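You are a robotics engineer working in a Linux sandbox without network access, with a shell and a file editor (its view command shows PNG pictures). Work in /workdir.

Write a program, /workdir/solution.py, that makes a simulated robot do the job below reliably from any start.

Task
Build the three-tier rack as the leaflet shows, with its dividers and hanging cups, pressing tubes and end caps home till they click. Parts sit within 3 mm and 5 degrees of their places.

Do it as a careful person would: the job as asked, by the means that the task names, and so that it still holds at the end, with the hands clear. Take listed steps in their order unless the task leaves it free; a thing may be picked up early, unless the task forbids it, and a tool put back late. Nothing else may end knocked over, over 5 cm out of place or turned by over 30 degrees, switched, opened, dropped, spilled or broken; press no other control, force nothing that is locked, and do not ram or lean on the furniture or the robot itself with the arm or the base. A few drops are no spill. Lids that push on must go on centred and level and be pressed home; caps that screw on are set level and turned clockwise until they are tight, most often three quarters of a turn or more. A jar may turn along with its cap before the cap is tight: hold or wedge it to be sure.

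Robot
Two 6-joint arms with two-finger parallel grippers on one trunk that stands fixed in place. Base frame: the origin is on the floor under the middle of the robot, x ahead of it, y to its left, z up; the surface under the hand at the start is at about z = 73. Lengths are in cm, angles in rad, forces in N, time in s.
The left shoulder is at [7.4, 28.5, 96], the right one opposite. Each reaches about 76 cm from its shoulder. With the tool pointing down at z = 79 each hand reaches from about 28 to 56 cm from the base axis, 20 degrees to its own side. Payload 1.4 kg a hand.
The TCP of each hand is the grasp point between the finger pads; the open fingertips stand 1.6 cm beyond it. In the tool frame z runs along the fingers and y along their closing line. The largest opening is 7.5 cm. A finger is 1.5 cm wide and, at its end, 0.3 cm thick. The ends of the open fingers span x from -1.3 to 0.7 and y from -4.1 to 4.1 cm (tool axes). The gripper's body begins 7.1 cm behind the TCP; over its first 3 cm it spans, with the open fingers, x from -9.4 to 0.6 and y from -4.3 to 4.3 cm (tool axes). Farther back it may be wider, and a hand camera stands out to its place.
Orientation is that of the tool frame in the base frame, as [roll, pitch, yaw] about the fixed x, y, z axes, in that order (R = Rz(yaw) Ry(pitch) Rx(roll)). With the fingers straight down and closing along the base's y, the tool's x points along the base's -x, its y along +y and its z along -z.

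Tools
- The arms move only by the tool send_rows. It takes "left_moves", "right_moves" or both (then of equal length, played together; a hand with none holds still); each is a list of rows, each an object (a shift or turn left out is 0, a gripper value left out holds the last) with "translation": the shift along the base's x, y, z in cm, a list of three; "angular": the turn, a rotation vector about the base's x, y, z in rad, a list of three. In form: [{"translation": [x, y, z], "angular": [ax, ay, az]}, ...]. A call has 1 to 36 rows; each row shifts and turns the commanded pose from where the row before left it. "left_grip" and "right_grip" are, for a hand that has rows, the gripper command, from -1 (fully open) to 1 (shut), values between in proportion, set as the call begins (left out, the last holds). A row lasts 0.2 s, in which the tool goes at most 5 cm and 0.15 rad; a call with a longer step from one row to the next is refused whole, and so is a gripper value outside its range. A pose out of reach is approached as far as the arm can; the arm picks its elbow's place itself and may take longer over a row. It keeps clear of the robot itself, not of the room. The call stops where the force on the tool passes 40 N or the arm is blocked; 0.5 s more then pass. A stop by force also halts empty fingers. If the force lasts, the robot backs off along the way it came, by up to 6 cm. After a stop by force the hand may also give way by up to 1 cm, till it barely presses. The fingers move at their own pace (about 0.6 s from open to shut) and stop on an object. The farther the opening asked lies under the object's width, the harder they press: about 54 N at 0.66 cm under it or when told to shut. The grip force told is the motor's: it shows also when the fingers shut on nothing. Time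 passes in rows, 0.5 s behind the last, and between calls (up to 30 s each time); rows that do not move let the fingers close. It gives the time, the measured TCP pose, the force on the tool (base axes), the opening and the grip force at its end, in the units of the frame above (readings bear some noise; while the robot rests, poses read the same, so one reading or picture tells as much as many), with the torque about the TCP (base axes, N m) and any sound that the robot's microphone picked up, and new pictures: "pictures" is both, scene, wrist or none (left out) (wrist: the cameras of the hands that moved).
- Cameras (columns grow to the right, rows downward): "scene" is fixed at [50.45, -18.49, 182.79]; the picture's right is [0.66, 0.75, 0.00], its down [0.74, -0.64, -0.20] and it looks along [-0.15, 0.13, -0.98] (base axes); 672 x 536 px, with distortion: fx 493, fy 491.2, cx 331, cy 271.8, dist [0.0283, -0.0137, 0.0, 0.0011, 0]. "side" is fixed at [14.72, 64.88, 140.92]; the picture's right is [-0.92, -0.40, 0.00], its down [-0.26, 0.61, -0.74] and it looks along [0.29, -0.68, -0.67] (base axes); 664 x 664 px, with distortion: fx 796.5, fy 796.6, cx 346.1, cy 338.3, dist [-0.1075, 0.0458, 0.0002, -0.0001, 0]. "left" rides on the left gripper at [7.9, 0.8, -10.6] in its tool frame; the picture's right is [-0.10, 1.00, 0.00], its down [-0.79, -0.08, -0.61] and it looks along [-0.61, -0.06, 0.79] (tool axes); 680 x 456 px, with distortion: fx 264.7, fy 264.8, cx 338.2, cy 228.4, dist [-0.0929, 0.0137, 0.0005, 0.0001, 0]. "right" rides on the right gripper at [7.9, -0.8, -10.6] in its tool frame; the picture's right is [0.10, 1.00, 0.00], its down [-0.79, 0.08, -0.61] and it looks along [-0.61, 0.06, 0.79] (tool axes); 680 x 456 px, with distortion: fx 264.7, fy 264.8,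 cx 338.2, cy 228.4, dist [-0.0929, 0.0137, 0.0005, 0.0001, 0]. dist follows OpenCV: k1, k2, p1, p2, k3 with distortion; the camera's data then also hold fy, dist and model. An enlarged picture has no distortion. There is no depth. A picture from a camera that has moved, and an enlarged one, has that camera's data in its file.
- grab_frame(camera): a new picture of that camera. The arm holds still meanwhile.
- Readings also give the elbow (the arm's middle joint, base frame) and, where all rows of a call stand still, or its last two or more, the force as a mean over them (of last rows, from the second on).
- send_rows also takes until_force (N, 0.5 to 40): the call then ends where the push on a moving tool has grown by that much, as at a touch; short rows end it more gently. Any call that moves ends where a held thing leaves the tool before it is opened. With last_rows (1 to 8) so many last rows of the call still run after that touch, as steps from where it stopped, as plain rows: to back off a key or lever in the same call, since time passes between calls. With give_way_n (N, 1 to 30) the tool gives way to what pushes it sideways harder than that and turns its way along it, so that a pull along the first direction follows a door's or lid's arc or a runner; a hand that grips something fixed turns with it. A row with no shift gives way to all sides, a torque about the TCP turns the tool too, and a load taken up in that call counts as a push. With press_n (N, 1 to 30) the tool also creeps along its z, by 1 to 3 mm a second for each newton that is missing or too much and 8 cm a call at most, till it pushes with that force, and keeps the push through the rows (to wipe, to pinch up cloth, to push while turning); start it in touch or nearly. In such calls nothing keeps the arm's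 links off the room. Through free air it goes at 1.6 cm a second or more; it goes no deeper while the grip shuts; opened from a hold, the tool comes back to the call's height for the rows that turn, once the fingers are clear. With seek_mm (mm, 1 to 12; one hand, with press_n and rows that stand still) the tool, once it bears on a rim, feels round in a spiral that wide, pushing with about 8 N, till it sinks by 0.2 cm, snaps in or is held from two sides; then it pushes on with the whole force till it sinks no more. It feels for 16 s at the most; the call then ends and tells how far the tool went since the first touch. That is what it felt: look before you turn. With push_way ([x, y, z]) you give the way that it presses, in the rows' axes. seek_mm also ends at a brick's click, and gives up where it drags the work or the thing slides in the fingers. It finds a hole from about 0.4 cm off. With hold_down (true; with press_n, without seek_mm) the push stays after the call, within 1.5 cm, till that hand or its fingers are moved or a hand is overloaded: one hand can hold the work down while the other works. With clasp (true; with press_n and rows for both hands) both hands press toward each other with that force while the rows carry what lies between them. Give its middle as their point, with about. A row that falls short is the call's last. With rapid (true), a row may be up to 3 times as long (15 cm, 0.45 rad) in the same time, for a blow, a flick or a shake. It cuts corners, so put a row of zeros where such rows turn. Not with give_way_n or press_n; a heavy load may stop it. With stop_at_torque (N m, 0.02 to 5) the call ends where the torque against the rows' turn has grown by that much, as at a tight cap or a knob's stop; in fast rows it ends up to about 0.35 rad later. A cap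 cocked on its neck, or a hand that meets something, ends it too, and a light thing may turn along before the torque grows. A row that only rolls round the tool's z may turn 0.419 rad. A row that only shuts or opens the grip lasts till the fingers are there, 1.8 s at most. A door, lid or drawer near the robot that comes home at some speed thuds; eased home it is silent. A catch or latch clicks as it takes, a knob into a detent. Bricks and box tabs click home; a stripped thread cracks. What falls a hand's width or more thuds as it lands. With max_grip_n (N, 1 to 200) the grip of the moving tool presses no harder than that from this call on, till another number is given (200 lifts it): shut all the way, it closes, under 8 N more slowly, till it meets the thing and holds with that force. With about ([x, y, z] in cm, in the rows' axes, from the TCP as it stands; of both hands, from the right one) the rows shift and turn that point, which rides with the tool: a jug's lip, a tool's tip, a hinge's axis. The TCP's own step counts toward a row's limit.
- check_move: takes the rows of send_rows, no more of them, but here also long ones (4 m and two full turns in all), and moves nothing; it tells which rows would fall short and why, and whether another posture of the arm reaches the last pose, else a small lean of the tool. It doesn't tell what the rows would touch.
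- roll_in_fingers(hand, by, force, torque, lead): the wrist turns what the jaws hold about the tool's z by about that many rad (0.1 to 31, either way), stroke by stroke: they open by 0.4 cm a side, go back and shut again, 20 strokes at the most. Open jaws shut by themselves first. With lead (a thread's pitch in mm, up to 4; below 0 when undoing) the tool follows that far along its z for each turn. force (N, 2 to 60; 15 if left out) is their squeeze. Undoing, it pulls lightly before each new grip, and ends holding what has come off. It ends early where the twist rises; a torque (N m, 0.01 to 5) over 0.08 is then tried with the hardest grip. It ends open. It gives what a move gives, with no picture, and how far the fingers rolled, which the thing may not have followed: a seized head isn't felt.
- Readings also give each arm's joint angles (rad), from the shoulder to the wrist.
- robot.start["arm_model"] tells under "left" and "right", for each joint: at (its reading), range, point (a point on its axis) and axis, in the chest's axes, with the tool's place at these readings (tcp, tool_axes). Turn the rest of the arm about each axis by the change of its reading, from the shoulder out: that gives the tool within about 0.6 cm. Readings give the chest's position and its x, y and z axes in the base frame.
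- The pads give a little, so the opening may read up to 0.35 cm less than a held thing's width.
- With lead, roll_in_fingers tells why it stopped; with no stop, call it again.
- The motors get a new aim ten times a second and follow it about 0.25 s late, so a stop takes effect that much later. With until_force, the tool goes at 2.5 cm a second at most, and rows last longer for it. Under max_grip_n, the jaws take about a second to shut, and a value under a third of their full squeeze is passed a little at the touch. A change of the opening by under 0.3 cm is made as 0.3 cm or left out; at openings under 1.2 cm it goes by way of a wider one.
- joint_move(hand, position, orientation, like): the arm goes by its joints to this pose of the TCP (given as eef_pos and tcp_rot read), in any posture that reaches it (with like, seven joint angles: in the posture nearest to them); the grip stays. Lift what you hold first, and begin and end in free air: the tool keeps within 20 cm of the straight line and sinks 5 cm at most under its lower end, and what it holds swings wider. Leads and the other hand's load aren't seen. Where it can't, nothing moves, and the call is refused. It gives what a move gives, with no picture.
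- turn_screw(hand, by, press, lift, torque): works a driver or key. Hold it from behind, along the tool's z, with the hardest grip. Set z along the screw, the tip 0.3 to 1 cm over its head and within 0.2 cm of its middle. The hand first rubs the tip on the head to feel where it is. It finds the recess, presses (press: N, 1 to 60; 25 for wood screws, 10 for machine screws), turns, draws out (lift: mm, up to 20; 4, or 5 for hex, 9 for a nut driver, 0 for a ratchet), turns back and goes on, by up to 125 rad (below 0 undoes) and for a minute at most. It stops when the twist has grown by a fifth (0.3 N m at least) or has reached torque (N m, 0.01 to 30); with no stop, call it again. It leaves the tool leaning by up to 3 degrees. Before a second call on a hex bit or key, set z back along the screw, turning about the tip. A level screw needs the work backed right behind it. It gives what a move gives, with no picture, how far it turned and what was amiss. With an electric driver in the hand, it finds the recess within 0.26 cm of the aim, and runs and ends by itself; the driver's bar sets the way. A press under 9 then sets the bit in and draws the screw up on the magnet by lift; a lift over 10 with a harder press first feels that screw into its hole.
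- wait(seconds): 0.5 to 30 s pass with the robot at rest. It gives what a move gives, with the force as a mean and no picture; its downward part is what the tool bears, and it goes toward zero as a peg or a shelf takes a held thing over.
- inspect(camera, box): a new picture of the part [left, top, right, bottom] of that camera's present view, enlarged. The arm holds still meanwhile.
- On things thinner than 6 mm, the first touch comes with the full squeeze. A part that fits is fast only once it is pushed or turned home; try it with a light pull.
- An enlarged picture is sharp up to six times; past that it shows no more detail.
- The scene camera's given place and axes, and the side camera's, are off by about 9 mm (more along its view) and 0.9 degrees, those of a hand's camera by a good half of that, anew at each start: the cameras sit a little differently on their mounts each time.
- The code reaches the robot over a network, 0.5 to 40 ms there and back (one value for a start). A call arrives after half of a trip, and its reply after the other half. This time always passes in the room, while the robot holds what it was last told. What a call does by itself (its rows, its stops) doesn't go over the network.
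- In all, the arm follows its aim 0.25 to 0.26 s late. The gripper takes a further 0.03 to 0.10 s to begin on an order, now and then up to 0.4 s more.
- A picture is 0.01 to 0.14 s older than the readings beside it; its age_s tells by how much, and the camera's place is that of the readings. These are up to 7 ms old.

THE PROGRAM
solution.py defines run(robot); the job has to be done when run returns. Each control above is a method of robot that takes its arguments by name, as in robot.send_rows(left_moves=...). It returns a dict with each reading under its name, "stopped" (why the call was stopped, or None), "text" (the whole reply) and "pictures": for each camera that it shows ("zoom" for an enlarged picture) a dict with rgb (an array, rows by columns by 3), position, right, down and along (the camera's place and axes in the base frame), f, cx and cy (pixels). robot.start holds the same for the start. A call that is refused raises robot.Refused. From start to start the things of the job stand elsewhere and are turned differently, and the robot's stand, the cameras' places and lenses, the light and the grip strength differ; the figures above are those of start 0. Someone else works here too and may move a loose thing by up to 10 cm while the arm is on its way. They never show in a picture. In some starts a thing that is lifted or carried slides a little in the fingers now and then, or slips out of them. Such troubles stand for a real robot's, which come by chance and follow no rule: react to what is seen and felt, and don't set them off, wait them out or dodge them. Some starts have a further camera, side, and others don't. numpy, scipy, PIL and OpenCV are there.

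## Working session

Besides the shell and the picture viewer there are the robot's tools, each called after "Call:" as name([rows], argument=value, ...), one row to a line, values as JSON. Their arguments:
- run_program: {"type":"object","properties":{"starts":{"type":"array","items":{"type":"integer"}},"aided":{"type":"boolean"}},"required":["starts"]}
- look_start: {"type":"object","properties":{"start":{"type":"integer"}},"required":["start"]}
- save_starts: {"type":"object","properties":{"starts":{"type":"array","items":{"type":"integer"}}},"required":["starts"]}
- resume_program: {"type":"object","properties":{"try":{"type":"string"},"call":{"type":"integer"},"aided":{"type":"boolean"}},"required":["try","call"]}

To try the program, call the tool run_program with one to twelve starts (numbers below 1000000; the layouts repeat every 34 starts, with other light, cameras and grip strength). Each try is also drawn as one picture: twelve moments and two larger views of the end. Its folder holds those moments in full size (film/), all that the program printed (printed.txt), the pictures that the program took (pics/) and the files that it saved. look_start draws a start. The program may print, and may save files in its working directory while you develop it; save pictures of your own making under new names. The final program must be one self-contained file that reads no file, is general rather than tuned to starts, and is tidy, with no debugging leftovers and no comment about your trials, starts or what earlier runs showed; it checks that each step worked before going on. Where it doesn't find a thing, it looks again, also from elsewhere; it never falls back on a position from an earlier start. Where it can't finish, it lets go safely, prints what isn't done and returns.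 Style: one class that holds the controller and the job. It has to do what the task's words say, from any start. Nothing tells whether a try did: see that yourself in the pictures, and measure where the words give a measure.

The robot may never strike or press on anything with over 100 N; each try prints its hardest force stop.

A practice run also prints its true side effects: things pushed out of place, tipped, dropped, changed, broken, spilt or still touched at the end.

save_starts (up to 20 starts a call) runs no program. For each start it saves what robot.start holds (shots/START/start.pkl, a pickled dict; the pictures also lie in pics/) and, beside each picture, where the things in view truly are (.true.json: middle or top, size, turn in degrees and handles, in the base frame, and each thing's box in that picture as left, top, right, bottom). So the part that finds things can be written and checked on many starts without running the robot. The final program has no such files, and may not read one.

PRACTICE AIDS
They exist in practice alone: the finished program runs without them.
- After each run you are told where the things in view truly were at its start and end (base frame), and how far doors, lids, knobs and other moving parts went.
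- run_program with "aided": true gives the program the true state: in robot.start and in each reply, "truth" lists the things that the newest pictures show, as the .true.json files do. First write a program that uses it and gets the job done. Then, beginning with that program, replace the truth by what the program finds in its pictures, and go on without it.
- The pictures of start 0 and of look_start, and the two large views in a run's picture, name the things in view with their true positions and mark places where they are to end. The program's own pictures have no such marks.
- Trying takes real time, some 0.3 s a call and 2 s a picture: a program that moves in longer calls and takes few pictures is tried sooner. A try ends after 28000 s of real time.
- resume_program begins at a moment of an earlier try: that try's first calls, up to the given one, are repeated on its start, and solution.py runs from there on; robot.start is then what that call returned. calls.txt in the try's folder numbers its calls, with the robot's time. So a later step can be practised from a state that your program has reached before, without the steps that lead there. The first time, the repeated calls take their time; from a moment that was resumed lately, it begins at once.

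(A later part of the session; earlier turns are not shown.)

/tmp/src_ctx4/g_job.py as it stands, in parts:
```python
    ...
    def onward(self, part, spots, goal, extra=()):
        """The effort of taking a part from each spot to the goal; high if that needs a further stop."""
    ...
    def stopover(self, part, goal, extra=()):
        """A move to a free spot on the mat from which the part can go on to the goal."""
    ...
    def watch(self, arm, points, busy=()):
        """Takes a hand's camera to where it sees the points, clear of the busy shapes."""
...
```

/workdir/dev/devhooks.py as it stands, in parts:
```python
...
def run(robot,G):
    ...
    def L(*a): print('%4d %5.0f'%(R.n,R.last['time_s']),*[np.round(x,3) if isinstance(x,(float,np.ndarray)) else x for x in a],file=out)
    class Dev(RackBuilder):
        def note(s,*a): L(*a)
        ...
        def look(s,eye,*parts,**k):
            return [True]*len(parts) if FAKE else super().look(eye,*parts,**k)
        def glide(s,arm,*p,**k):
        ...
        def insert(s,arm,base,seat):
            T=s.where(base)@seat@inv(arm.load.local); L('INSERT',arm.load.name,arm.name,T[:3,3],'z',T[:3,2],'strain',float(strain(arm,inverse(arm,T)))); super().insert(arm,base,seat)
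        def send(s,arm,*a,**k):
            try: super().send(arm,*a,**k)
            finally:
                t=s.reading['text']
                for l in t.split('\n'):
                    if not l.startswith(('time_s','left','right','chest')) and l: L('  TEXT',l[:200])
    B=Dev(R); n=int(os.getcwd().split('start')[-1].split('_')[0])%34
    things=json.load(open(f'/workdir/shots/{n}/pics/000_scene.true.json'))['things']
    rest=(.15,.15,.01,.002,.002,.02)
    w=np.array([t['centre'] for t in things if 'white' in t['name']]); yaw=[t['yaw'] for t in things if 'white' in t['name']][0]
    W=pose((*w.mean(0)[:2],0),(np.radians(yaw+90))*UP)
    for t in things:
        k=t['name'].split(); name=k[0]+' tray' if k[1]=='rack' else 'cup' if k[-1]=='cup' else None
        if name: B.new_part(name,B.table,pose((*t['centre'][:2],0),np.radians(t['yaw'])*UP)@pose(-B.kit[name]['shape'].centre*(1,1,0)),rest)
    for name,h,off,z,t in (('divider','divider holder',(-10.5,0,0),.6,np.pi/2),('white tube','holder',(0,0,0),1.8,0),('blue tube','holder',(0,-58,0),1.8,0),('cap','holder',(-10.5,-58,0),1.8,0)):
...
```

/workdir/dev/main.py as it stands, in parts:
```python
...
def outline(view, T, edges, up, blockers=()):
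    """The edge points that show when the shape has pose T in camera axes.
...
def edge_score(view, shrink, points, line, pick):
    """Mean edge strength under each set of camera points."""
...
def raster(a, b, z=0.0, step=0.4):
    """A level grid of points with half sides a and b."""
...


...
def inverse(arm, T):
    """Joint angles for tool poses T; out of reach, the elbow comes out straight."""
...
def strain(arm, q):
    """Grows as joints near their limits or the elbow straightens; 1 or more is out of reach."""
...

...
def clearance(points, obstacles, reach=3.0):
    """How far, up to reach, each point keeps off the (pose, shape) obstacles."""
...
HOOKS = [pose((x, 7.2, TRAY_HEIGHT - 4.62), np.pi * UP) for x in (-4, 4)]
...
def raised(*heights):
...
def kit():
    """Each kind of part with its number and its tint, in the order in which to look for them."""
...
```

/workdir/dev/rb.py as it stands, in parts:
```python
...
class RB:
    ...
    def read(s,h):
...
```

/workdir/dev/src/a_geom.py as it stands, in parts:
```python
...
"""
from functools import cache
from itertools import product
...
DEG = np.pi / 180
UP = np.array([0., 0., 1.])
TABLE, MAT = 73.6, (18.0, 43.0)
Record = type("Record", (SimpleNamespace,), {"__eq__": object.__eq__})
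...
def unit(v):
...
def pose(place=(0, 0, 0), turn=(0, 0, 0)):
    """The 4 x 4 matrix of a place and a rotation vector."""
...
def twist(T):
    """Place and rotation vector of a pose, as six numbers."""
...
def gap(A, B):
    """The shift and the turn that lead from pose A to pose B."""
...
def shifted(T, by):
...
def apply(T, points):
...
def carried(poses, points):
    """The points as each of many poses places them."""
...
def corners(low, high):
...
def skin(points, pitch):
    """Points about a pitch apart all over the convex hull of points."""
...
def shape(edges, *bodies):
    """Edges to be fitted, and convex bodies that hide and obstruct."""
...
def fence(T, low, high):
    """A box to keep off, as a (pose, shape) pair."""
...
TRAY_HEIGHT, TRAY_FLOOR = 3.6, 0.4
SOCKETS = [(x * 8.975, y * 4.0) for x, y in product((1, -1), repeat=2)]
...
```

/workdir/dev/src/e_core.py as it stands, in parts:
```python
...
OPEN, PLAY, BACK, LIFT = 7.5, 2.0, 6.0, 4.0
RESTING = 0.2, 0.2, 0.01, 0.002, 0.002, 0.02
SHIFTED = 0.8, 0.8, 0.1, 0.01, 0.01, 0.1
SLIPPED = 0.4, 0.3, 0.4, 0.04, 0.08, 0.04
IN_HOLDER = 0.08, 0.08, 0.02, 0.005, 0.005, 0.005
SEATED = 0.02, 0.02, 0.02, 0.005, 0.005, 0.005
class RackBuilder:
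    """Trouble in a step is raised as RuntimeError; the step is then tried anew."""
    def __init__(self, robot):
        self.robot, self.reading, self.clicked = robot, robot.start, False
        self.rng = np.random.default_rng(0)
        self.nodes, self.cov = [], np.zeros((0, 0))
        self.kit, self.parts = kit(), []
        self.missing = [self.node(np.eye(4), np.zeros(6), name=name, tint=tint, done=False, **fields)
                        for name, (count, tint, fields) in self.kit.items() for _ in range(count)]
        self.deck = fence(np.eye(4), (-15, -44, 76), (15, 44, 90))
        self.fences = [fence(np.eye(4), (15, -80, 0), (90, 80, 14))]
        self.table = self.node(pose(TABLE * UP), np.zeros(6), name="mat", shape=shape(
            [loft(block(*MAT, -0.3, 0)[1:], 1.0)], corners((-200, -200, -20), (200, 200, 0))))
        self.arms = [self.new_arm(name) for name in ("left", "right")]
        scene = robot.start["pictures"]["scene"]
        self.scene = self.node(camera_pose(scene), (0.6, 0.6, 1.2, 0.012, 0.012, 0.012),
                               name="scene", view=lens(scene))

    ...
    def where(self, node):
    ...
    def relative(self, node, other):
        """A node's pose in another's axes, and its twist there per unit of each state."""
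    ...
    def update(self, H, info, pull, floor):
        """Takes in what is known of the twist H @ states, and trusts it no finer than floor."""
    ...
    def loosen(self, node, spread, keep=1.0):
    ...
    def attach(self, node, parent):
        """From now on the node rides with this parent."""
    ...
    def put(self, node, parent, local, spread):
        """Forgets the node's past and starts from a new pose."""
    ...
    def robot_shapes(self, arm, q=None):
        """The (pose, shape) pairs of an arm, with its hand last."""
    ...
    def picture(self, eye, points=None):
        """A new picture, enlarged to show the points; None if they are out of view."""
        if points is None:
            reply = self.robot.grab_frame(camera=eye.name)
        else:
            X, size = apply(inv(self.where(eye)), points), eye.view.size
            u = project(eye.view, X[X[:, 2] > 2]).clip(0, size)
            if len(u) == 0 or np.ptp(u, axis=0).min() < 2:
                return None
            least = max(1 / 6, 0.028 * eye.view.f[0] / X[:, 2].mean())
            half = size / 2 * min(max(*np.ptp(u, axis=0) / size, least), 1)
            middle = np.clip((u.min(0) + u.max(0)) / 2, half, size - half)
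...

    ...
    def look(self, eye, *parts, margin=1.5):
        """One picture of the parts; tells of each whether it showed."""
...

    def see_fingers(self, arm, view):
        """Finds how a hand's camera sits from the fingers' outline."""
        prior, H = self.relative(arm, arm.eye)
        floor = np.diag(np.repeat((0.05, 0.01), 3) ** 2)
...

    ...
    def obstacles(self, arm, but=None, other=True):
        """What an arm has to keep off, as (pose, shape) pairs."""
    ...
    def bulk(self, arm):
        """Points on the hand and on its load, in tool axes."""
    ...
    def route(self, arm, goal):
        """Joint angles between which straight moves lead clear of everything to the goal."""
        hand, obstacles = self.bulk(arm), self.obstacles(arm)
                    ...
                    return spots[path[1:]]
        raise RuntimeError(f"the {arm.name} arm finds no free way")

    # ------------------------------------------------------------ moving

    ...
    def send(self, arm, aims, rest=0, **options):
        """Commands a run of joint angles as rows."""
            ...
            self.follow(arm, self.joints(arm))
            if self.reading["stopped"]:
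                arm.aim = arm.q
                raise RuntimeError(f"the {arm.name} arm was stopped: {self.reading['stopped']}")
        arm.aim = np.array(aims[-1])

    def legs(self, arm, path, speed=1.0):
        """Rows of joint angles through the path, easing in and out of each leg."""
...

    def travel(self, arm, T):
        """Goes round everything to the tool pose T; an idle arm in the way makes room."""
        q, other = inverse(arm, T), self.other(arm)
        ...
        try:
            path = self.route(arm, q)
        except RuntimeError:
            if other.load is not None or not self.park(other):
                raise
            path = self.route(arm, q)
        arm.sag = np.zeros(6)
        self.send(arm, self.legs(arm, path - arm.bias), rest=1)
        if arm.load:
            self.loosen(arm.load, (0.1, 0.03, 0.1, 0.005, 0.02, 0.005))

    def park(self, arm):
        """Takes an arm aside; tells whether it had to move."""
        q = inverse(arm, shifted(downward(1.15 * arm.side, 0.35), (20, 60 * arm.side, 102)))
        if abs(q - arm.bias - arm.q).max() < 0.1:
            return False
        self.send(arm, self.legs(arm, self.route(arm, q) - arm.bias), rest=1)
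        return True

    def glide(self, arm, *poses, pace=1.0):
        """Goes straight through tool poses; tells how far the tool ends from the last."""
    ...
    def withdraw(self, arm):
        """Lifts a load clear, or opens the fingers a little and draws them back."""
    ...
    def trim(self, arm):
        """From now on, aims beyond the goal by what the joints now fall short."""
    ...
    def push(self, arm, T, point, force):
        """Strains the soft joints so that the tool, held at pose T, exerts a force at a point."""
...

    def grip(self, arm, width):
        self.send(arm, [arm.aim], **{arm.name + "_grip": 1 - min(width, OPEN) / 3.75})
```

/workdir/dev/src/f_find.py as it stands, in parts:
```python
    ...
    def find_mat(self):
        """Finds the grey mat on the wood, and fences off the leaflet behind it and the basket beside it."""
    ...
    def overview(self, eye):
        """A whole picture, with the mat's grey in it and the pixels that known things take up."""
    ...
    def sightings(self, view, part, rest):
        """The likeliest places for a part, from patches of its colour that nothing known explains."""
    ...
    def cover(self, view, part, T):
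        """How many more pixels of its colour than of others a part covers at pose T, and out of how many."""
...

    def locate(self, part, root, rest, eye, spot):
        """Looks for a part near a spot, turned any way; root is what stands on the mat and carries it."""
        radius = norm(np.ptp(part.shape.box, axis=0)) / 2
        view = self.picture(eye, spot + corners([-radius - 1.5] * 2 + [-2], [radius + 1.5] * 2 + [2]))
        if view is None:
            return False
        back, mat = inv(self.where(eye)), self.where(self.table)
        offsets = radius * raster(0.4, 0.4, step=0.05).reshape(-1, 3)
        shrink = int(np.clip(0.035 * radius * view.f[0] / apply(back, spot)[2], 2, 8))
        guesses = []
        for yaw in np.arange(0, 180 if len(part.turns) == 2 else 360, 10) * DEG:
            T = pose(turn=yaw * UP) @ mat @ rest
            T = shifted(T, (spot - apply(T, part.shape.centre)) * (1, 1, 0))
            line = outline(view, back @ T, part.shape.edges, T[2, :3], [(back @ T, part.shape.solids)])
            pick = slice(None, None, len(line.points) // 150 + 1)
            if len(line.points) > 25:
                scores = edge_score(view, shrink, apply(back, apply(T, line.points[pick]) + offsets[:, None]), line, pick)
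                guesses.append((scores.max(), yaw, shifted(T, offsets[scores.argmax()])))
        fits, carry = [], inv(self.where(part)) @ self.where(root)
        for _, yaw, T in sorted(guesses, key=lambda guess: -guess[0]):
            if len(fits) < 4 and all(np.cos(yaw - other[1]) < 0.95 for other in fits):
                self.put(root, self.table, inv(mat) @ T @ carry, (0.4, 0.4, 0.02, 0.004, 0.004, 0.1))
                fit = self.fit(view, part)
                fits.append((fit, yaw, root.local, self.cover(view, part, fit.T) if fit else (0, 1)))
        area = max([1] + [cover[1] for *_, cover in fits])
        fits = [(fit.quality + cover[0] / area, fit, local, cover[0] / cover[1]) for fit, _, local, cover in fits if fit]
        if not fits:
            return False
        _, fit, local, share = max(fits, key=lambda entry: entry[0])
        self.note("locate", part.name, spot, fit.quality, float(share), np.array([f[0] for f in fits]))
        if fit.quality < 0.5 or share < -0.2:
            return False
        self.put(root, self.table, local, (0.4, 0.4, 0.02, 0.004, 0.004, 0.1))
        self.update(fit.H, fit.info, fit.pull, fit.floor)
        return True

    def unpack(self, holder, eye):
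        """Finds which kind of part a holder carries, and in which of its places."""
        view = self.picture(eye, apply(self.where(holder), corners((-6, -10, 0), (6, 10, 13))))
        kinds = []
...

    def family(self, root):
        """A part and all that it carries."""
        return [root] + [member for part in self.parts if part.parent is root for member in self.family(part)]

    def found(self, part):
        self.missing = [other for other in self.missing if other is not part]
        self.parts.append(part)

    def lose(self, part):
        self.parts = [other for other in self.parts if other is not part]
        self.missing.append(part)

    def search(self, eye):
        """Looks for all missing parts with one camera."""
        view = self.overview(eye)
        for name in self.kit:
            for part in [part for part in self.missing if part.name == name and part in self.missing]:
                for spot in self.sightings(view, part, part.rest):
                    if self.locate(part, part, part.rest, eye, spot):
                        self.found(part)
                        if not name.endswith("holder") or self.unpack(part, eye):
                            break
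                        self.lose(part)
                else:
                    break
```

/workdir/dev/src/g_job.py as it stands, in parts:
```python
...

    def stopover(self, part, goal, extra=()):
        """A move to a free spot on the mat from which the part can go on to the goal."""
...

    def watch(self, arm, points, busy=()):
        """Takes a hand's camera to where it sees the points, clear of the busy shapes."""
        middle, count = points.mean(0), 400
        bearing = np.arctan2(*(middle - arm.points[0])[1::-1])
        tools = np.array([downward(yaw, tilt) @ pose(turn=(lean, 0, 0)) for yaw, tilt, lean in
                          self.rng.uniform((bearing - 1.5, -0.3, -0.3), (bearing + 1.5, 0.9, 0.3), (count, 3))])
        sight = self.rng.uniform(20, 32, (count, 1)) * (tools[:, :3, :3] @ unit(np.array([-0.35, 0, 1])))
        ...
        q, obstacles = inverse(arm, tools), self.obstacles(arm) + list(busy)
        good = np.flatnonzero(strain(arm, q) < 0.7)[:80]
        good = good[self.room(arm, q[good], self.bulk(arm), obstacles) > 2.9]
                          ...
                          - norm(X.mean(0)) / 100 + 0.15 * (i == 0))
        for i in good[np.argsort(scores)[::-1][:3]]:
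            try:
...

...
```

View /workdir/dev/g.png

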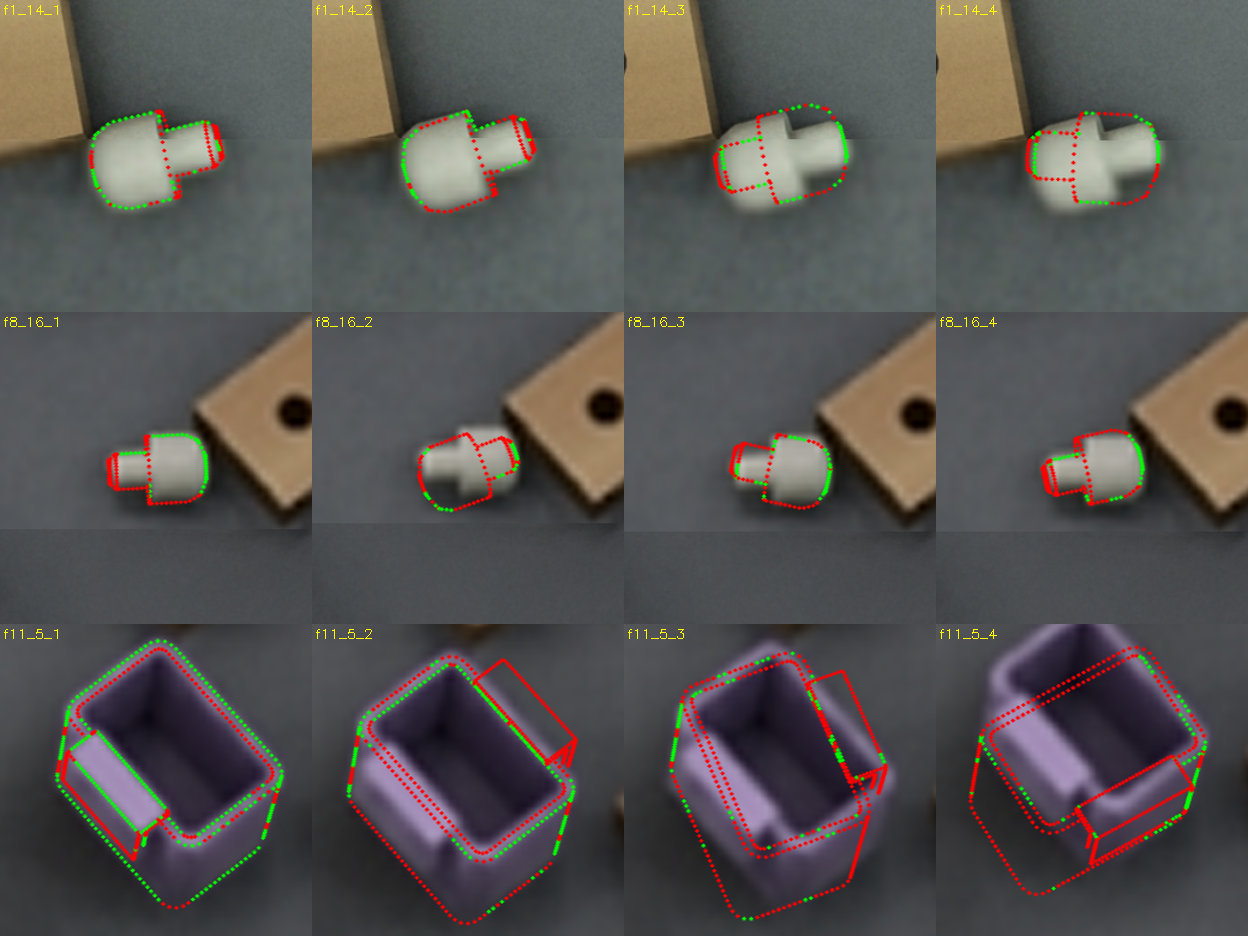

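```bash
cd /workdir && python3 - <<'E'
def sub(f,a,b,cnt=1):
    s=open(f).read(); assert a in s,(f,a); open(f,'w').write(s.replace(a,b,cnt))
f='dev/src/f_find.py'
s=open(f).read()
s=s[:s.index('    def locate')]+'''    def locate(self, part, root, rest, eye, spot):
        """Looks for a part near a spot, turned any way; root is what stands on the mat and carries it."""
        radius = norm(np.ptp(part.shape.box, axis=0)) / 2
        view = self.picture(eye, spot + corners([-radius - 1.5] * 2 + [-2], [radius + 1.5] * 2 + [2]))
        if view is None:
            return False
        back, mat, last = inv(self.where(eye)), self.where(self.table), root.local
        offsets = radius * raster(0.4, 0.4, step=0.05).reshape(-1, 3)
        shrink = int(np.clip(0.035 * radius * view.f[0] / apply(back, spot)[2], 2, 8))
        guesses = []
        for yaw in np.arange(-90, 90 if len(part.turns) == 2 else 270, 10) * DEG + np.arctan2(*last[1::-1, 0]):
            T = mat @ pose(turn=yaw * UP) @ rest
            T = shifted(T, (spot - apply(T, part.shape.centre)) * (1, 1, 0))
            line = outline(view, back @ T, part.shape.edges, T[2, :3], [(back @ T, part.shape.solids)])
            if len(line.points) > 25:
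                pick = slice(None, None, len(line.points) // 150 + 1)
                points = apply(back, apply(T, line.points[pick]) + offsets[:, None])
                scores = edge_score(view, shrink, points, line, pick)
                guesses.append((scores.max(), yaw, shifted(T, offsets[scores.argmax()])))
        fits, yaws, carry = [], [], self.relative(root, part)[0]
        for _, yaw, T in sorted(guesses, key=lambda guess: -guess[0]):
            if len(yaws) < 4 and all(np.cos(yaw - other) < 0.95 for other in yaws):
                yaws.append(yaw)
                self.put(root, self.table, inv(mat) @ T @ carry, GUESSED)
                fit = self.fit(view, part)
                fits += [(fit, root.local, *self.cover(view, part, fit.T))] if fit else []
        root.local = last
        if not fits:
            return False
        most = max(area for *_, area in fits)
        fit, local, surplus, area = max(fits, key=lambda entry: entry[0].quality + entry[2] / most)
        self.note("locate", part.name, spot, fit.quality, float(surplus / area), np.array([f[0].quality + f[2] / most for f in fits]))
        if fit.quality < 0.5 or surplus < -0.2 * area:
            return False
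        self.put(root, self.table, local, GUESSED)
        self.update(fit.H, fit.info, fit.pull, fit.floor)
        return True

'''+s[s.index('    def unpack'):s.index('    def family')]+'''    def family(self, root):
        """A part and all that it carries."""
        return [root] + [member for part in self.parts if part.parent is root for member in self.family(part)]

    def found(self, part):
        self.missing.remove(part)
        self.parts += [part] + part.cargo

    def lose(self, part):
        """Counts a part as missing, along with what it carries."""
        self.attach(part, self.table)
        part.cargo = self.family(part)[1:]
        self.parts = [other for other in self.parts if other not in [part] + part.cargo]
        self.missing.append(part)

    def search(self, eye):
        """Looks for all missing parts with one camera; a stack of trays shows by its top one."""
        view = self.overview(eye)
        for name in self.kit:
            for root in [part for part in self.missing if part.name == name]:
                part = ([root] + [other for other in root.cargo if other.name.endswith("tray")])[-1]
                rest = root.rest @ self.relative(part, root)[0]
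                for spot in self.sightings(view, part, rest):
                    if self.locate(part, root, rest, eye, spot):
                        self.found(root)
                        if root.cargo or not name.endswith("holder") or self.unpack(root, eye):
                            break
                        self.lose(root)
                else:
                    break

    def search_everywhere(self):
        """Looks for the missing parts from above, and then with the hands' cameras."""
        if self.missing:
            for arm in self.arms:
                self.park(arm)
            self.search(self.scene)
        for y, x in product((-32, -12, 32, 12), (6, -6)):
            arm = self.arms[y < 0]
            if self.missing and arm.load is None:
                self.grip(arm, OPEN)
                if self.watch(arm, apply(self.where(self.table), raster(9, 11, 1, 3).reshape(-1, 3) + (x, y, 0))):
                    self.search(arm.eye)

    def survey(self):
        """Finds the mat and the parts, and how each hand's camera sits, from views of the trays."""
        seen = [self.see_fingers(arm) for arm in self.arms]
        for arm in self.arms[::-1]:
            self.park(arm)
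        self.find_mat()
        self.search(self.scene)
        for arm, known in zip(self.arms, seen):
            trays = [part for part in self.parts if part.name.endswith("tray")]
            for tray in sorted(trays, key=lambda tray: -arm.side * self.where(tray)[1, 3])[:2]:
                self.watch(arm, apply(self.where(tray), tray.skin[::20]))
                known = known or self.see_fingers(arm)
                self.look(arm.eye, tray, margin=4)
            self.park(arm)
        self.search_everywhere()
'''
open(f,'w').write(s)
f='dev/src/e_core.py'
sub(f,'SHIFTED =','GUESSED = 0.4, 0.4, 0.02, 0.004, 0.004, 0.1\nSHIFTED =')
sub(f,'done=False, **fields','done=False, cargo=[], **fields')
sub(f,'''    def see_fingers(self, arm, view):
        """Finds how a hand's camera sits from the fingers' outline."""
''','''    def see_fingers(self, arm):
        """Finds how a hand's camera sits from the fingers' outline."""
        view = self.picture(arm.eye)
''')
sub(f,'''            if self.reading["stopped"]:
                arm.aim = arm.q
                raise RuntimeError(f"the {arm.name} arm was stopped: {self.reading['stopped']}")
        arm.aim = np.array(aims[-1])
''','''            if self.reading["stopped"]:
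                arm.aim, arm.sag = arm.q, np.zeros(6)
                raise RuntimeError(f"the {arm.name} arm was stopped: {self.reading['stopped']}")
        arm.aim = np.array(aims[-1])
''')
sub(f,'''    def grip(self, arm, width):
        self.send(arm, [arm.aim], **{arm.name + "_grip": 1 - min(width, OPEN) / 3.75})
''','''    def grip(self, arm, width):
        if width == 0 or abs(min(width, OPEN) - arm.width) > 0.15:
            self.send(arm, [arm.aim], **{arm.name + "_grip": 1 - min(width, OPEN) / 3.75})
''')
sub(f,'''        self.send(arm, self.legs(arm, self.route(arm, q) - arm.bias), rest=1)
        return True
''','''        self.follow_route(arm, q)
        return True
''')
sub(f,'''        try:
            path = self.route(arm, q)
        except RuntimeError:
            if other.load is not None or not self.park(other):
                raise
            path = self.route(arm, q)
        arm.sag = np.zeros(6)
        self.send(arm, self.legs(arm, path - arm.bias), rest=1)
        if arm.load:
            self.loosen(arm.load, (0.1, 0.03, 0.1, 0.005, 0.02, 0.005))
''','''        if not (self.drive(arm, q) or other.load is None and self.park(other) and self.drive(arm, q)):
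            raise RuntimeError(f"the {arm.name} arm finds no free way")
''')
sub(f,'''    def travel(self''','''    def drive(self, arm, q):
        """Goes round everything to the true joint angles q; tells whether there was a way."""
        path = self.route(arm, q)
        if path is None:
            return False
        arm.sag = np.zeros(6)
        self.send(arm, self.legs(arm, path - arm.bias), rest=1)
        if arm.load:
            self.loosen(arm.load, (0.1, 0.03, 0.1, 0.005, 0.02, 0.005))
        return True

    def travel(self''')
sub(f,'''"""Goes round everything to the tool pose T; an idle''','''"""Goes to the tool pose T; an idle''')
sub(f,'''tells whether it had to move."""''','''tells whether it moved."""''')
sub(f,'''        if abs(q - arm.bias - arm.q).max() < 0.1:
            return False
        self.follow_route(arm, q)
        return True
''','''        return abs(q - arm.bias - arm.q).max() > 0.1 and self.drive(arm, q)
''')
sub(f,'''        raise RuntimeError(f"the {arm.name} arm finds no free way")

    # ---''','''        return None

    # ---''')
sub(f,'''lead clear of everything to the goal."""''','''lead clear of everything to the goal, or None."""''')

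f='dev/src/g_job.py'
s=open(f).read()
s=s[:s.index('    def stopover')]+'''    def stopover(self, part, goal=None, extra=()):
        """A move to a free spot on the mat from which the part can go on to the goal."""
        count = 4000 // len(part.turns)
        places = self.rng.uniform(-1, 1, (2000, 3)) * (*MAT, np.pi)
        spots = np.array([pose((x, y, 0), yaw * UP) for x, y, yaw in places]) @ part.rest
        spots = spots[(abs(carried(spots, part.shape.box)[..., :2]) < np.subtract(MAT, 1)).all((1, 2))]
        spots = self.where(self.table) @ spots
        others = [(self.where(p), p.shape) for p in self.parts if p is not part] + list(extra)
        room = clearance(carried(spots, part.skin[::3]), others, 4).min(1)
        keep = np.flatnonzero(room > 1.2)[:count // 5]
        moves = self.moves(part, spots[keep]) if len(keep) else []
        costs = np.array([move.cost for move in moves]) + (4 - room[keep]) / 2
        best = [i for i in np.argsort(costs)[:count // 20 + 20] if costs[i] < np.inf]
        costs = costs[best]
        if best and goal is not None:
            costs += self.onward(part, spots[keep[best]], goal, extra)
        if not (costs < np.inf).any():
            raise RuntimeError(f"no grasp takes the {part.name} to its place")
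        return moves[best[costs.argmin()]]

'''+s[s.index('    def watch'):s.index('        for i in good[np.argsort(scores)')]+'''        return any(i == 0 or self.drive(arm, q[i]) for i in good[np.argsort(scores)[::-1][:3]])

    # ------------------------------------------------------------ handling

    def pick(self, move):
        """Takes the part of a move, unless it is held already."""
        arm, part = move.arm, move.part
        if arm.load is part:
            return
        self.grip(arm, move.width + PLAY)
        self.travel(arm, self.where(part) @ move.start @ pose((0, 0, -BACK)))
        shown = [p for p in self.parts if p is part.parent] + [part]
        for back in (2.5, 0):
            self.loosen(part, (0.1, 0.1, 0.02, 0.003, 0.003, 0.01))
            seen = self.look(arm.eye, *shown)
            if not seen[-1] and back:
                self.lose(part if seen[0] else self.root(part))
                raise RuntimeError(f"the {part.name} is not where it was")
            miss = self.glide(arm, self.where(part) @ move.start @ pose((0, 0, -back)))
            self.trim(arm)
        if norm(miss) > 0.6:
            raise RuntimeError(f"the fingers do not get to the {part.name}")
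        self.grip(arm, 0)
        if not max(move.width - 0.4, 0.08) < arm.width < move.width + 0.3:
            raise RuntimeError(f"the fingers missed the {part.name}")
        self.put(part, arm, inv(move.tool), (0.25, 0.06, 0.25, 0.015, 0.04, 0.015))
        arm.load, arm.hold = part, arm.width
        self.withdraw(arm)
        self.look(arm.eye, part)

    def release(self, arm, base):
        part, arm.load = arm.load, None
        self.attach(part, base)
        self.loosen(part, (0.1, 0.1, 0.1, 0.02, 0.02, 0.02))
        self.withdraw(arm)

    def shift(self, move):
        """Takes a part to another spot on the mat."""
        self.pick(move)
        arm, part = move.arm, move.part
        self.travel(arm, shifted(move.goal @ inv(part.local), 3 * UP))
        self.look(arm.eye, part)
        self.glide(arm, shifted(move.goal @ inv(part.local), UP))
        self.trim(arm)
        self.glide(arm, shifted(move.goal @ inv(part.local), -0.15 * UP), pace=0.3)
        self.release(arm, self.table)
        self.put(part, self.table, inv(self.where(self.table)) @ move.goal, 2 * np.array(RESTING))
        if not self.look(arm.eye, part)[0]:
            self.lose(part)
            raise RuntimeError(f"the {part.name} is not where it was put")

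    def fetch(self, name, goal):
        """The best move of such a part to the goal, after turning it on the mat if need be."""
        parts = [arm.load for arm in self.arms if arm.load] or self.named(name)
        parts.sort(key=lambda part: norm(self.where(part)[:2, 3] - goal[:2, 3]))
        for _ in range(3 * bool(parts)):
            for part in parts:
                move, = self.moves(part, [goal])
                if move.cost < np.inf:
                    return move
            self.shift(self.stopover(parts[0], goal))
        raise RuntimeError(f"no grasp takes the {name} to its place" if parts else f"no {name} is to be found")

    def seated(self, arm, base, seat, way=np.eye(4)):
        """The tool pose at which the load is in its seat, or at a pose on its way there."""
        return self.where(base) @ seat @ way @ inv(arm.load.local)

    def approach(self, arm, base, seat):
        """Brings the load over its seat, and the other hand's camera to where it sees both."""
        part, other = arm.load, self.other(arm)
        self.travel(arm, shifted(self.seated(arm, base, seat, part.way[0]), 1.8 * UP))
        lowest = part.skin[part.skin[:, 2] < part.skin[:, 2].min() + 2.5]
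        points = apply(self.where(base) @ seat @ part.way[0], lowest[self.rng.permutation(len(lowest))[:40]])
        tools = self.seated(arm, base, seat) @ raised(0, -BACK)
        self.grip(other, OPEN)
        self.watch(other, points, [body for q in inverse(arm, tools) for body in self.robot_shapes(arm, q)])

    def line_up(self, arm, base, seat):
        """Looks at the load and its seat from two sides, and moves till the one is over the other."""
        part = arm.load
        mates = [p for p in self.parts if p is base or p.parent is base and p.name.endswith("tube")]
        self.loosen(self.base, (0.1, 0.1, 0, 0, 0, 0.01))
        for _ in range(4):
            seen = np.any([self.look(each.eye, *mates, part) for each in (arm, self.other(arm))], 0)
            if not seen[:-1].any():
                self.lose(self.base)
                raise RuntimeError("the rack is not where it was")
            if not seen[-1]:
                raise RuntimeError(f"the {part.name} does not show in the fingers")
            T = self.seated(arm, base, seat, part.way[0])
            if norm(gap(T, self.where(arm))[0] * (1, 1, 0.5)) < 0.25:
                return
            if self.glide(arm, T, pace=0.6)[2] > 0.9:
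                raise RuntimeError(f"something is in the {part.name}'s way")
            self.trim(arm)

    def press(self, arm, base, seat, aside):
        """Leads the load into its seat, aiming a little aside, and presses; tells whether it is home."""
        part, point = arm.load, (self.where(base) @ seat)[:3, 3]
        for way in part.way[1:]:
            miss = self.glide(arm, shifted(self.seated(arm, base, seat, way), aside), pace=0.3)
            if miss[2] > 0.7 and way is not part.way[-1]:
                return False
        arm.sag = np.zeros(6)
        down = unit(0.08 * unit((self.where(base)[:3, 3] - point) * (1, 1, 0)) * (part.force > 0) - UP)
        home = self.seated(arm, base, seat)
        height = max(gap(home, self.where(arm))[0][2], 0)
        for force in np.arange(3, part.force + 4, 2.5):
            self.push(arm, shifted(home, height * UP), point, force * down)
            height = max(gap(home, self.where(arm))[0][2], 0)
            if self.clicked or height > 0.8 and force > 5:
                break
        self.push(arm, shifted(home, height * UP), point, 0 * UP)
        return self.clicked if part.force else height < 0.5

    def insert(self, arm, base, seat):
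        """Sets the load into its seat, in up to three goes, and lets go of it."""
        part = arm.load
        self.approach(arm, base, seat)
        for spread in (0, 0.06, 0.12):
            self.line_up(arm, base, seat)
            self.clicked = False
            try:
                home = self.press(arm, base, seat, spread * self.rng.normal(size=3) * (1, 1, 0))
            except RuntimeError:
                if not (part.force and self.clicked):
                    raise
                home = True
            if home:
                part.done = part.force > 0
                return self.release(arm, base)
            self.note("AGAIN", part.name)
            self.glide(arm, self.seated(arm, base, seat, part.way[0]), pace=0.6)
            self.trim(arm)
            self.loosen(part, 0.3 * np.array(SLIPPED))
        raise RuntimeError(f"the {part.name} does not go in")

    def check(self, part, seat, arm):
        """Makes sure by sight that a part sits in its seat."""
        for again in range(3):
            if again:
                self.watch(self.arms[again - 1], apply(self.where(part), part.skin[::5]))
            if any([self.look(each.eye, part.parent, part)[1] for each in (arm, self.other(arm))]):
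                shift, turn = gap(seat, part.local)
                self.note("seated", part.name, shift, turn)
                part.done = norm(shift) < 0.25 and norm(turn) < 4 * DEG
                if part.done:
                    return
                if again:
                    raise RuntimeError(f"the {part.name} does not sit in its place")
        part.done = False
        self.lose(part)
        raise RuntimeError(f"the {part.name} has left its place")

    def install(self, name, base, seat):
        """Brings a part of that name into a seat of the base, unless one has clicked in there."""
        for part in self.family(base)[1:]:
            if part.parent is base and part.done and norm(gap(seat, part.local)[0]) < 1:
                return part
        move = self.fetch(name, self.where(base) @ seat)
        arm, part, seat = move.arm, move.part, inv(self.where(base)) @ move.goal
        self.pick(move)
        self.insert(arm, base, seat)
        if not part.done:
            self.check(part, seat, arm)
        self.put(part, base, seat, SEATED)
        return part

    def recover(self):
        """Gets the hands clear, and looks for what is missing."""
        for arm in self.arms:
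            if arm.load and arm.width < arm.hold / 2:
                self.lose(arm.load)
                arm.load = None
            if self.room(arm, (arm.q + arm.bias)[None], self.bulk(arm), self.obstacles(arm))[0] < 1.5:
                self.withdraw(arm)
        self.search_everywhere()

    def attempt(self, step, *args):
        """Runs a step; after trouble it recovers and tries again."""
        for count in range(5):
            try:
                if count:
                    self.recover()
                if self.base not in self.missing or not self.base.done:
                    return step(*args)
            except RuntimeError as error:
                self.note("TROUBLE", error)
                self.trouble = error
        raise self.trouble

    # ------------------------------------------------------------ the job

    def named(self, name):
        return [part for part in self.parts if part.name == name and not part.done]

    def choose_site(self):
        """Where on the mat's near side the rack stands free and both arms reach its top."""
        mat = self.where(self.table)
        sites = np.array([pose((max(mat[0, 3] - MAT[0] + 7.5, 34), y, mat[2, 3]), np.pi / 2 * UP)
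                          for y in mat[1, 3] + np.arange(-30, 30)])
        others = [(self.where(part), part.shape) for part in self.parts if part.name not in ("cream tray", "cup")]
        room = clearance(carried(sites, self.base.skin[::3]), others, 5).min(1)
        return sites[(abs(sites[:, 1, 3] + 1) + 2 * np.exp(3 - room)).argmin()]

    def lay_base(self):
        """Clears the cups off a site, also where the rack would bar the way to them, and sets the base there."""
        site = self.choose_site()
        rack = [fence(site, (-10.2, -5.5, 0), (10.2, 5.5, 3 * TRAY_HEIGHT + 17.5))]
        goal = site @ pose((0, 0, 2 * TRAY_HEIGHT + 17.5)) @ HOOKS[0]
        for arm in self.arms:
            if arm.load:
                self.shift(self.stopover(arm.load, extra=rack * (arm.load is not self.base)))
        for cup in self.named("cup"):
            if (clearance(apply(self.where(cup), cup.skin), rack).min() < 2
                    or self.onward(cup, [self.where(cup)], goal, rack)[0] == np.inf):
                self.shift(self.stopover(cup, goal, rack))
        self.shift(self.fetch("cream tray", site))
        self.base.done = True

    def build(self):
        """The leaflet's steps in their order."""
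        self.attempt(self.survey)
        self.attempt(self.lay_base)
        base = self.base
        for ribs, post, length, tray in (((-2.7, 2.7), "white tube", 10, "green tray"),
                                         ([0], "blue tube", 7.5, "pink tray"), ([0], "cap", 0, None)):
            for x in ribs:
                self.attempt(self.install, "divider", base, pose((x, 0, TRAY_FLOOR)))
            reach = self.arms[post != "white tube"].points[0]
            for x, y in sorted(SOCKETS, key=lambda s: -norm(apply(self.where(base), (*s, 0)) - reach)):
                self.attempt(self.install, post, base, pose((x, y, TRAY_HEIGHT)))
            if tray:
                base = self.attempt(self.install, tray, base, pose((0, 0, TRAY_HEIGHT + length)))
        near = pose(turn=np.pi * UP * (self.where(base)[0, 1] > 0))
        for hook in HOOKS:
            self.attempt(self.install, "cup", base, near @ hook)

    def finish(self):
        """Lays down what a hand still holds, and takes both hands aside."""
        for arm in self.arms:
            with suppress(RuntimeError, self.robot.Refused):
                if arm.load:
                    self.shift(self.stopover(arm.load))
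                self.park(arm)

    def run(self):
        try:
            self.build()
        except (RuntimeError, self.robot.Refused) as error:
            undone = ", ".join(part.name for part in self.nodes if not getattr(part, "done", True)
                               and not part.name.endswith("holder"))
            print(f"Stopped, as {error}. Not in place: {undone}.")
        self.finish()


def run(robot):
    RackBuilder(robot).run()
'''
s=s.replace('middle, count = points.mean(0), 400','middle, count = points.mean(0), 1200').replace('(bearing + 1.5, 0.9, 0.3)','(bearing + 1.5, 1.5, 0.3)').replace('strain(arm, q) < 0.7)[:80]','strain(arm, q) < 0.7)[:150]')
open(f,'w').write(s)
sub('dev/src/a_geom.py','from functools','from contextlib import suppress\nfrom functools')
sub('dev/src/f_find.py','''    def found(self''','''    def root(self, part):
        """What stands on the mat and carries a part."""
        return part if part.parent is self.table else self.root(part.parent)

    def found(self''')
sub('dev/src/e_core.py','''        self.deck =''','''        self.base, = (part for part in self.missing if part.name == "cream tray")
        self.trouble = None
        self.deck =''')

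s=open('dev/devhooks.py').read()
s=s[:s.index('    B=Dev(R)')]+'''        def press(s,*a):
            r=super().press(*a); return True if FAKE else r
        def survey(s):
            if not FAKE:
                super().survey(); L('SURVEY missing',[p.name for p in s.missing]); pickle.dump([(p.name,s.where(p),p.parent.name) for p in s.parts+[Record(name='mat',parent=Record(name=''),**{k:v for k,v in vars(s.table).items() if k in('local','bias')})] if p.name!='mat'],open('survey.pkl','wb')); return
            n=int(os.getcwd().split('start')[-1].split('_')[0]); rng=np.random.default_rng(n); n%=34
            for a in s.arms[::-1]: s.park(a)
            things=json.load(open(f'/workdir/shots/{n}/pics/000_scene.true.json'))['things']
            w=np.array([t['centre'] for t in things if 'white' in t['name']]); yaw=[t['yaw'] for t in things if 'white' in t['name']][0]
            W=pose((*w.mean(0)[:2],TABLE),(np.radians(yaw+90))*UP); s.put(s.table,None,W@pose((-14,-28,0)),np.zeros(6))
            s.fences=[fence(pose((MAT[0]+.5,0,0),(0,30*DEG,0)),(0,-70,0),(20,70,31)),fence(np.eye(4),(-16,MAT[1]+4,0),(34,90,10))]
            def new(name,parent,T):
                p=[p for p in s.missing if p.name==name][0]; s.put(p,parent,inv(s.where(parent))@T,IN_HOLDER); s.found(p); return p
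            for t in things:
                k=t['name'].split(); name=k[0]+' tray' if k[1]=='rack' else 'cup' if k[-1]=='cup' else None
                if name: new(name,s.table,pose((*t['centre'][:2],TABLE),np.radians(t['yaw'])*UP)@pose(-s.kit[name][2]['shape'].centre*(1,1,0)))
            for name,h,off in (('divider','divider holder',(-10.5,0,0)),('white tube','holder',(0,0,0)),('blue tube','holder',(0,-58,0)),('cap','holder',(-10.5,-58,0))):
                H=new(h,s.table,W@pose(off))
                for k,slot in enumerate(H.slots):
                    while name=='cap' and k in(0,3):
                        T=s.where(H)@pose((rng.uniform(-5,5),np.sign(k-1)*rng.uniform(9,14),0),rng.uniform(0,7)*UP)@s.kit[name][2]['rest']
                        if clearance(apply(T,s.kit[name][2]['skin']),[(s.where(p),p.shape) for p in s.parts]).min()>.15: new(name,s.table,T); L('lying',twist(inv(s.where(H))@T)); break
                    else: new(name,H,s.where(H)@slot)
    try: Dev(R).run()
    except Exception as e:
        L(traceback.format_exc()); print('ERR',str(e)[:100])
    L('cpu',time.process_time())
'''
s=s.replace("return [True]*len(parts) if FAKE else","return [True]*len(parts) if FAKE else")
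s=s.replace("pickle.dump([(p.name,s.where(p),p.parent.name) for p in s.parts+[Record(name='mat',parent=Record(name=''),**{k:v for k,v in vars(s.table).items() if k in('local','bias')})] if p.name!='mat'],open('survey.pkl','wb'))","pickle.dump([(p.name,s.where(p),p.parent and p.parent.name) for p in s.parts+[s.table]],open('survey.pkl','wb'))")
open('dev/devhooks.py','w').write(s)
E
dev/build.sh; (for n in 0 2 4 6 8 10; do echo $n $(python3 dev/fake.py $n); done > /tmp/a.txt & for n in 1 3 5 7 9 11; do echo $n $(python3 dev/fake.py $n); done > /tmp/b.txt; wait); cat /tmp/a.txt /tmp/b.txt; grep -c PICK /tmp/fake_start{0..11}/log.txt | tr '\n' ' '
```

```text
0 Stopped, as no grasp takes the cup to its place. Not in place: green tray, pink tray, cream tray, cup, cup, divider, divider, divider, divider, blue tube, blue tube, blue tube, blue tube, white tube, white tube, white tube, white tube, cap, cap, cap, cap. cpu 1.1601521968841553 sim 42.2
2 Stopped, as no grasp takes the cap to its place. Not in place: cup, cup, cap. cpu 16.48127841949463 sim 849.6000000000021
4 Stopped, as no grasp takes the cap to its place. Not in place: cup, cup, cap. cpu 25.44463014602661 sim 968.2000000000022
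6 Stopped, as no grasp takes the pink tray to its place. Not in place: pink tray, cup, cup, divider, cap, cap, cap, cap. cpu 11.116670608520508 sim 786.7000000000028
8 Stopped, as no grasp takes the cap to its place. Not in place: cup, cup, cap. cpu 10.935867547988892 sim 884.6000000000028
10 Stopped, as no grasp takes the cap to its place. Not in place: cup, cup, cap. cpu 7.7008068561553955 sim 885.7000000000015
1 Stopped, as no grasp takes the pink tray to its place. Not in place: pink tray, cup, cup, divider, cap, cap, cap, cap. cpu 8.800721883773804 sim 846.6000000000032
3 Stopped, as no grasp takes the cap to its place. Not in place: cup, cup, cap. cpu 7.7649688720703125 sim 880.8000000000023
5 Stopped, as the left arm finds no free way. Not in place: cup, cup. cpu 34.59837508201599 sim 961.9000000000016
7 Stopped, as no grasp takes the cap to its place. Not in place: cup, cup, cap. cpu 8.984776258468628 sim 894.7000000000012
9 cpu 33.32654857635498 sim 1042.4000000000026
11 Stopped, as no grasp takes the pink tray to its place. Not in place: pink tray, cup, cup, divider, cap, cap, cap, cap. cpu 8.319114446640015 sim 693.4000000000019
/tmp/fake_start0/log.txt:1 /tmp/fake_start1/log.txt:30 /tmp/fake_start2/log.txt:20 /tmp/fake_start3/log.txt:20 /tmp/fake_start4/log.txt:27 /tmp/fake_start5/log.txt:27 /tmp/fake_start6/log.txt:23 /tmp/fake_start7/log.txt:20 /tmp/fake_start8/log.txt:22 /tmp/fake_start9/log.txt:25 /tmp/fake_start10/log.txt:20 /tmp/fake_start11/log.txt:17 
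```

```bash
cd /workdir && for n in 0 6 11 1 5; do echo == $n; grep -E 'PICK|TROUBLE' /tmp/fake_start$n/log.txt | tail -9 | head -6 | cut -c1-210; done
```

```text
== 0
   2    10 PICK cup left [23.768 -1.151 77.382] z [ 0.059 -0.337 -0.94 ] strain 0.0 cost 0.306 w 5.0 to [49.617  4.964 73.6   -0.     0.    -0.92 ]
  13    35 TROUBLE no grasp takes the cup to its place
  13    35 TROUBLE no grasp takes the cup to its place
  13    35 TROUBLE no grasp takes the cup to its place
  13    35 TROUBLE no grasp takes the cup to its place
  13    35 TROUBLE no grasp takes the cup to its place
== 6
 347   685 PICK pink tray left [28.698 32.467 76.595] z [-0.172  0.026 -0.985] strain 0.0 cost 0.34 w 0.25 to [27.128 27.968 73.6    0.    -0.     1.658]
 360   714 PICK pink tray left [27.813 20.123 76.6  ] z [ 0.  0. -1.] strain 0.0 cost 0.225 w 0.25 to [27.25  28.637 73.6   -0.     0.    -1.411]
 370   728 PICK pink tray left [28.501 20.862 76.6  ] z [ 0.  0. -1.] strain 0.0 cost 0.225 w 0.25 to [27.896 26.589 73.6    0.     0.    -1.43 ]
 380   741 TROUBLE no grasp takes the pink tray to its place
 380   741 TROUBLE no grasp takes the pink tray to its place
 380   741 PICK pink tray left [26.84  34.393 76.595] z [-0.172 -0.024 -0.985] strain 0.0 cost 0.34 w 0.25 to [26.447 27.061 73.6   -0.    -0.     1.663]
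== 11
 284   555 PICK blue tube right [ 50.897 -36.9    81.182] z [ 0.342  0.    -0.94 ] strain 0.0 cost 0.11 w 1.6 to [30.    -9.975 90.8   -0.     0.     0.785]
 311   609 TROUBLE no grasp takes the pink tray to its place
 311   609 TROUBLE no grasp takes the pink tray to its place
 311   609 TROUBLE no grasp takes the pink tray to its place
 311   609 TROUBLE no grasp takes the pink tray to its place
 311   609 PICK pink tray right [ 26.388 -25.736  76.6  ] z [ 0.  0. -1.] strain 0.0 cost 1.971 w 0.25 to [27.448 24.692 73.6   -0.     0.    -1.724]
== 1
 410   755 TROUBLE no grasp takes the pink tray to its place
 410   755 PICK pink tray right [ 27.83  -18.578  76.6  ] z [ 0. -0. -1.] strain 0.0 cost 0.229 w 0.25 to [ 26.938 -26.196  73.6     0.      0.      1.431]
 420   768 PICK pink tray right [ 28.032 -18.397  76.6  ] z [ 0. -0. -1.] strain 0.0 cost 0.273 w 0.25 to [ 26.742 -27.324  73.6     0.      0.      1.473]
 430   781 PICK pink tray right [ 26.027 -35.166  76.595] z [-0.173  0.017 -0.985] strain 0.0 cost 0.34 w 0.25 to [ 28.563 -22.671  73.6     0.     -0.     -1.605]
 440   795 TROUBLE no grasp takes the pink tray to its place
 440   795 PICK pink tray right [ 28.292 -30.542  76.6  ] z [ 0. -0. -1.] strain 0.0 cost 0.225 w 0.25 to [ 30.202 -24.721  73.6    -0.     -0.     -1.601]
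== 5
 467   948 PICK cup left [35.901 15.673 81.298] z [ 0.26  -0.72  -0.643] strain 0.0 cost 0.586 w 5.0 to [29.3   -5.    97.28  -0.     0.    -1.571]
 467   948 TROUBLE the left arm finds no free way
 467   948 PICK cup left [35.901 15.673 81.298] z [ 0.26  -0.72  -0.643] strain 0.0 cost 0.586 w 5.0 to [29.3   -5.    97.28  -0.     0.    -1.571]
 467   948 TROUBLE the left arm finds no free way
 467   948 PICK cup left [35.901 15.673 81.298] z [ 0.26  -0.72  -0.643] strain 0.0 cost 0.586 w 5.0 to [29.3   -5.    97.28  -0.     0.    -1.571]
 467   948 TROUBLE the left arm finds no free way
```

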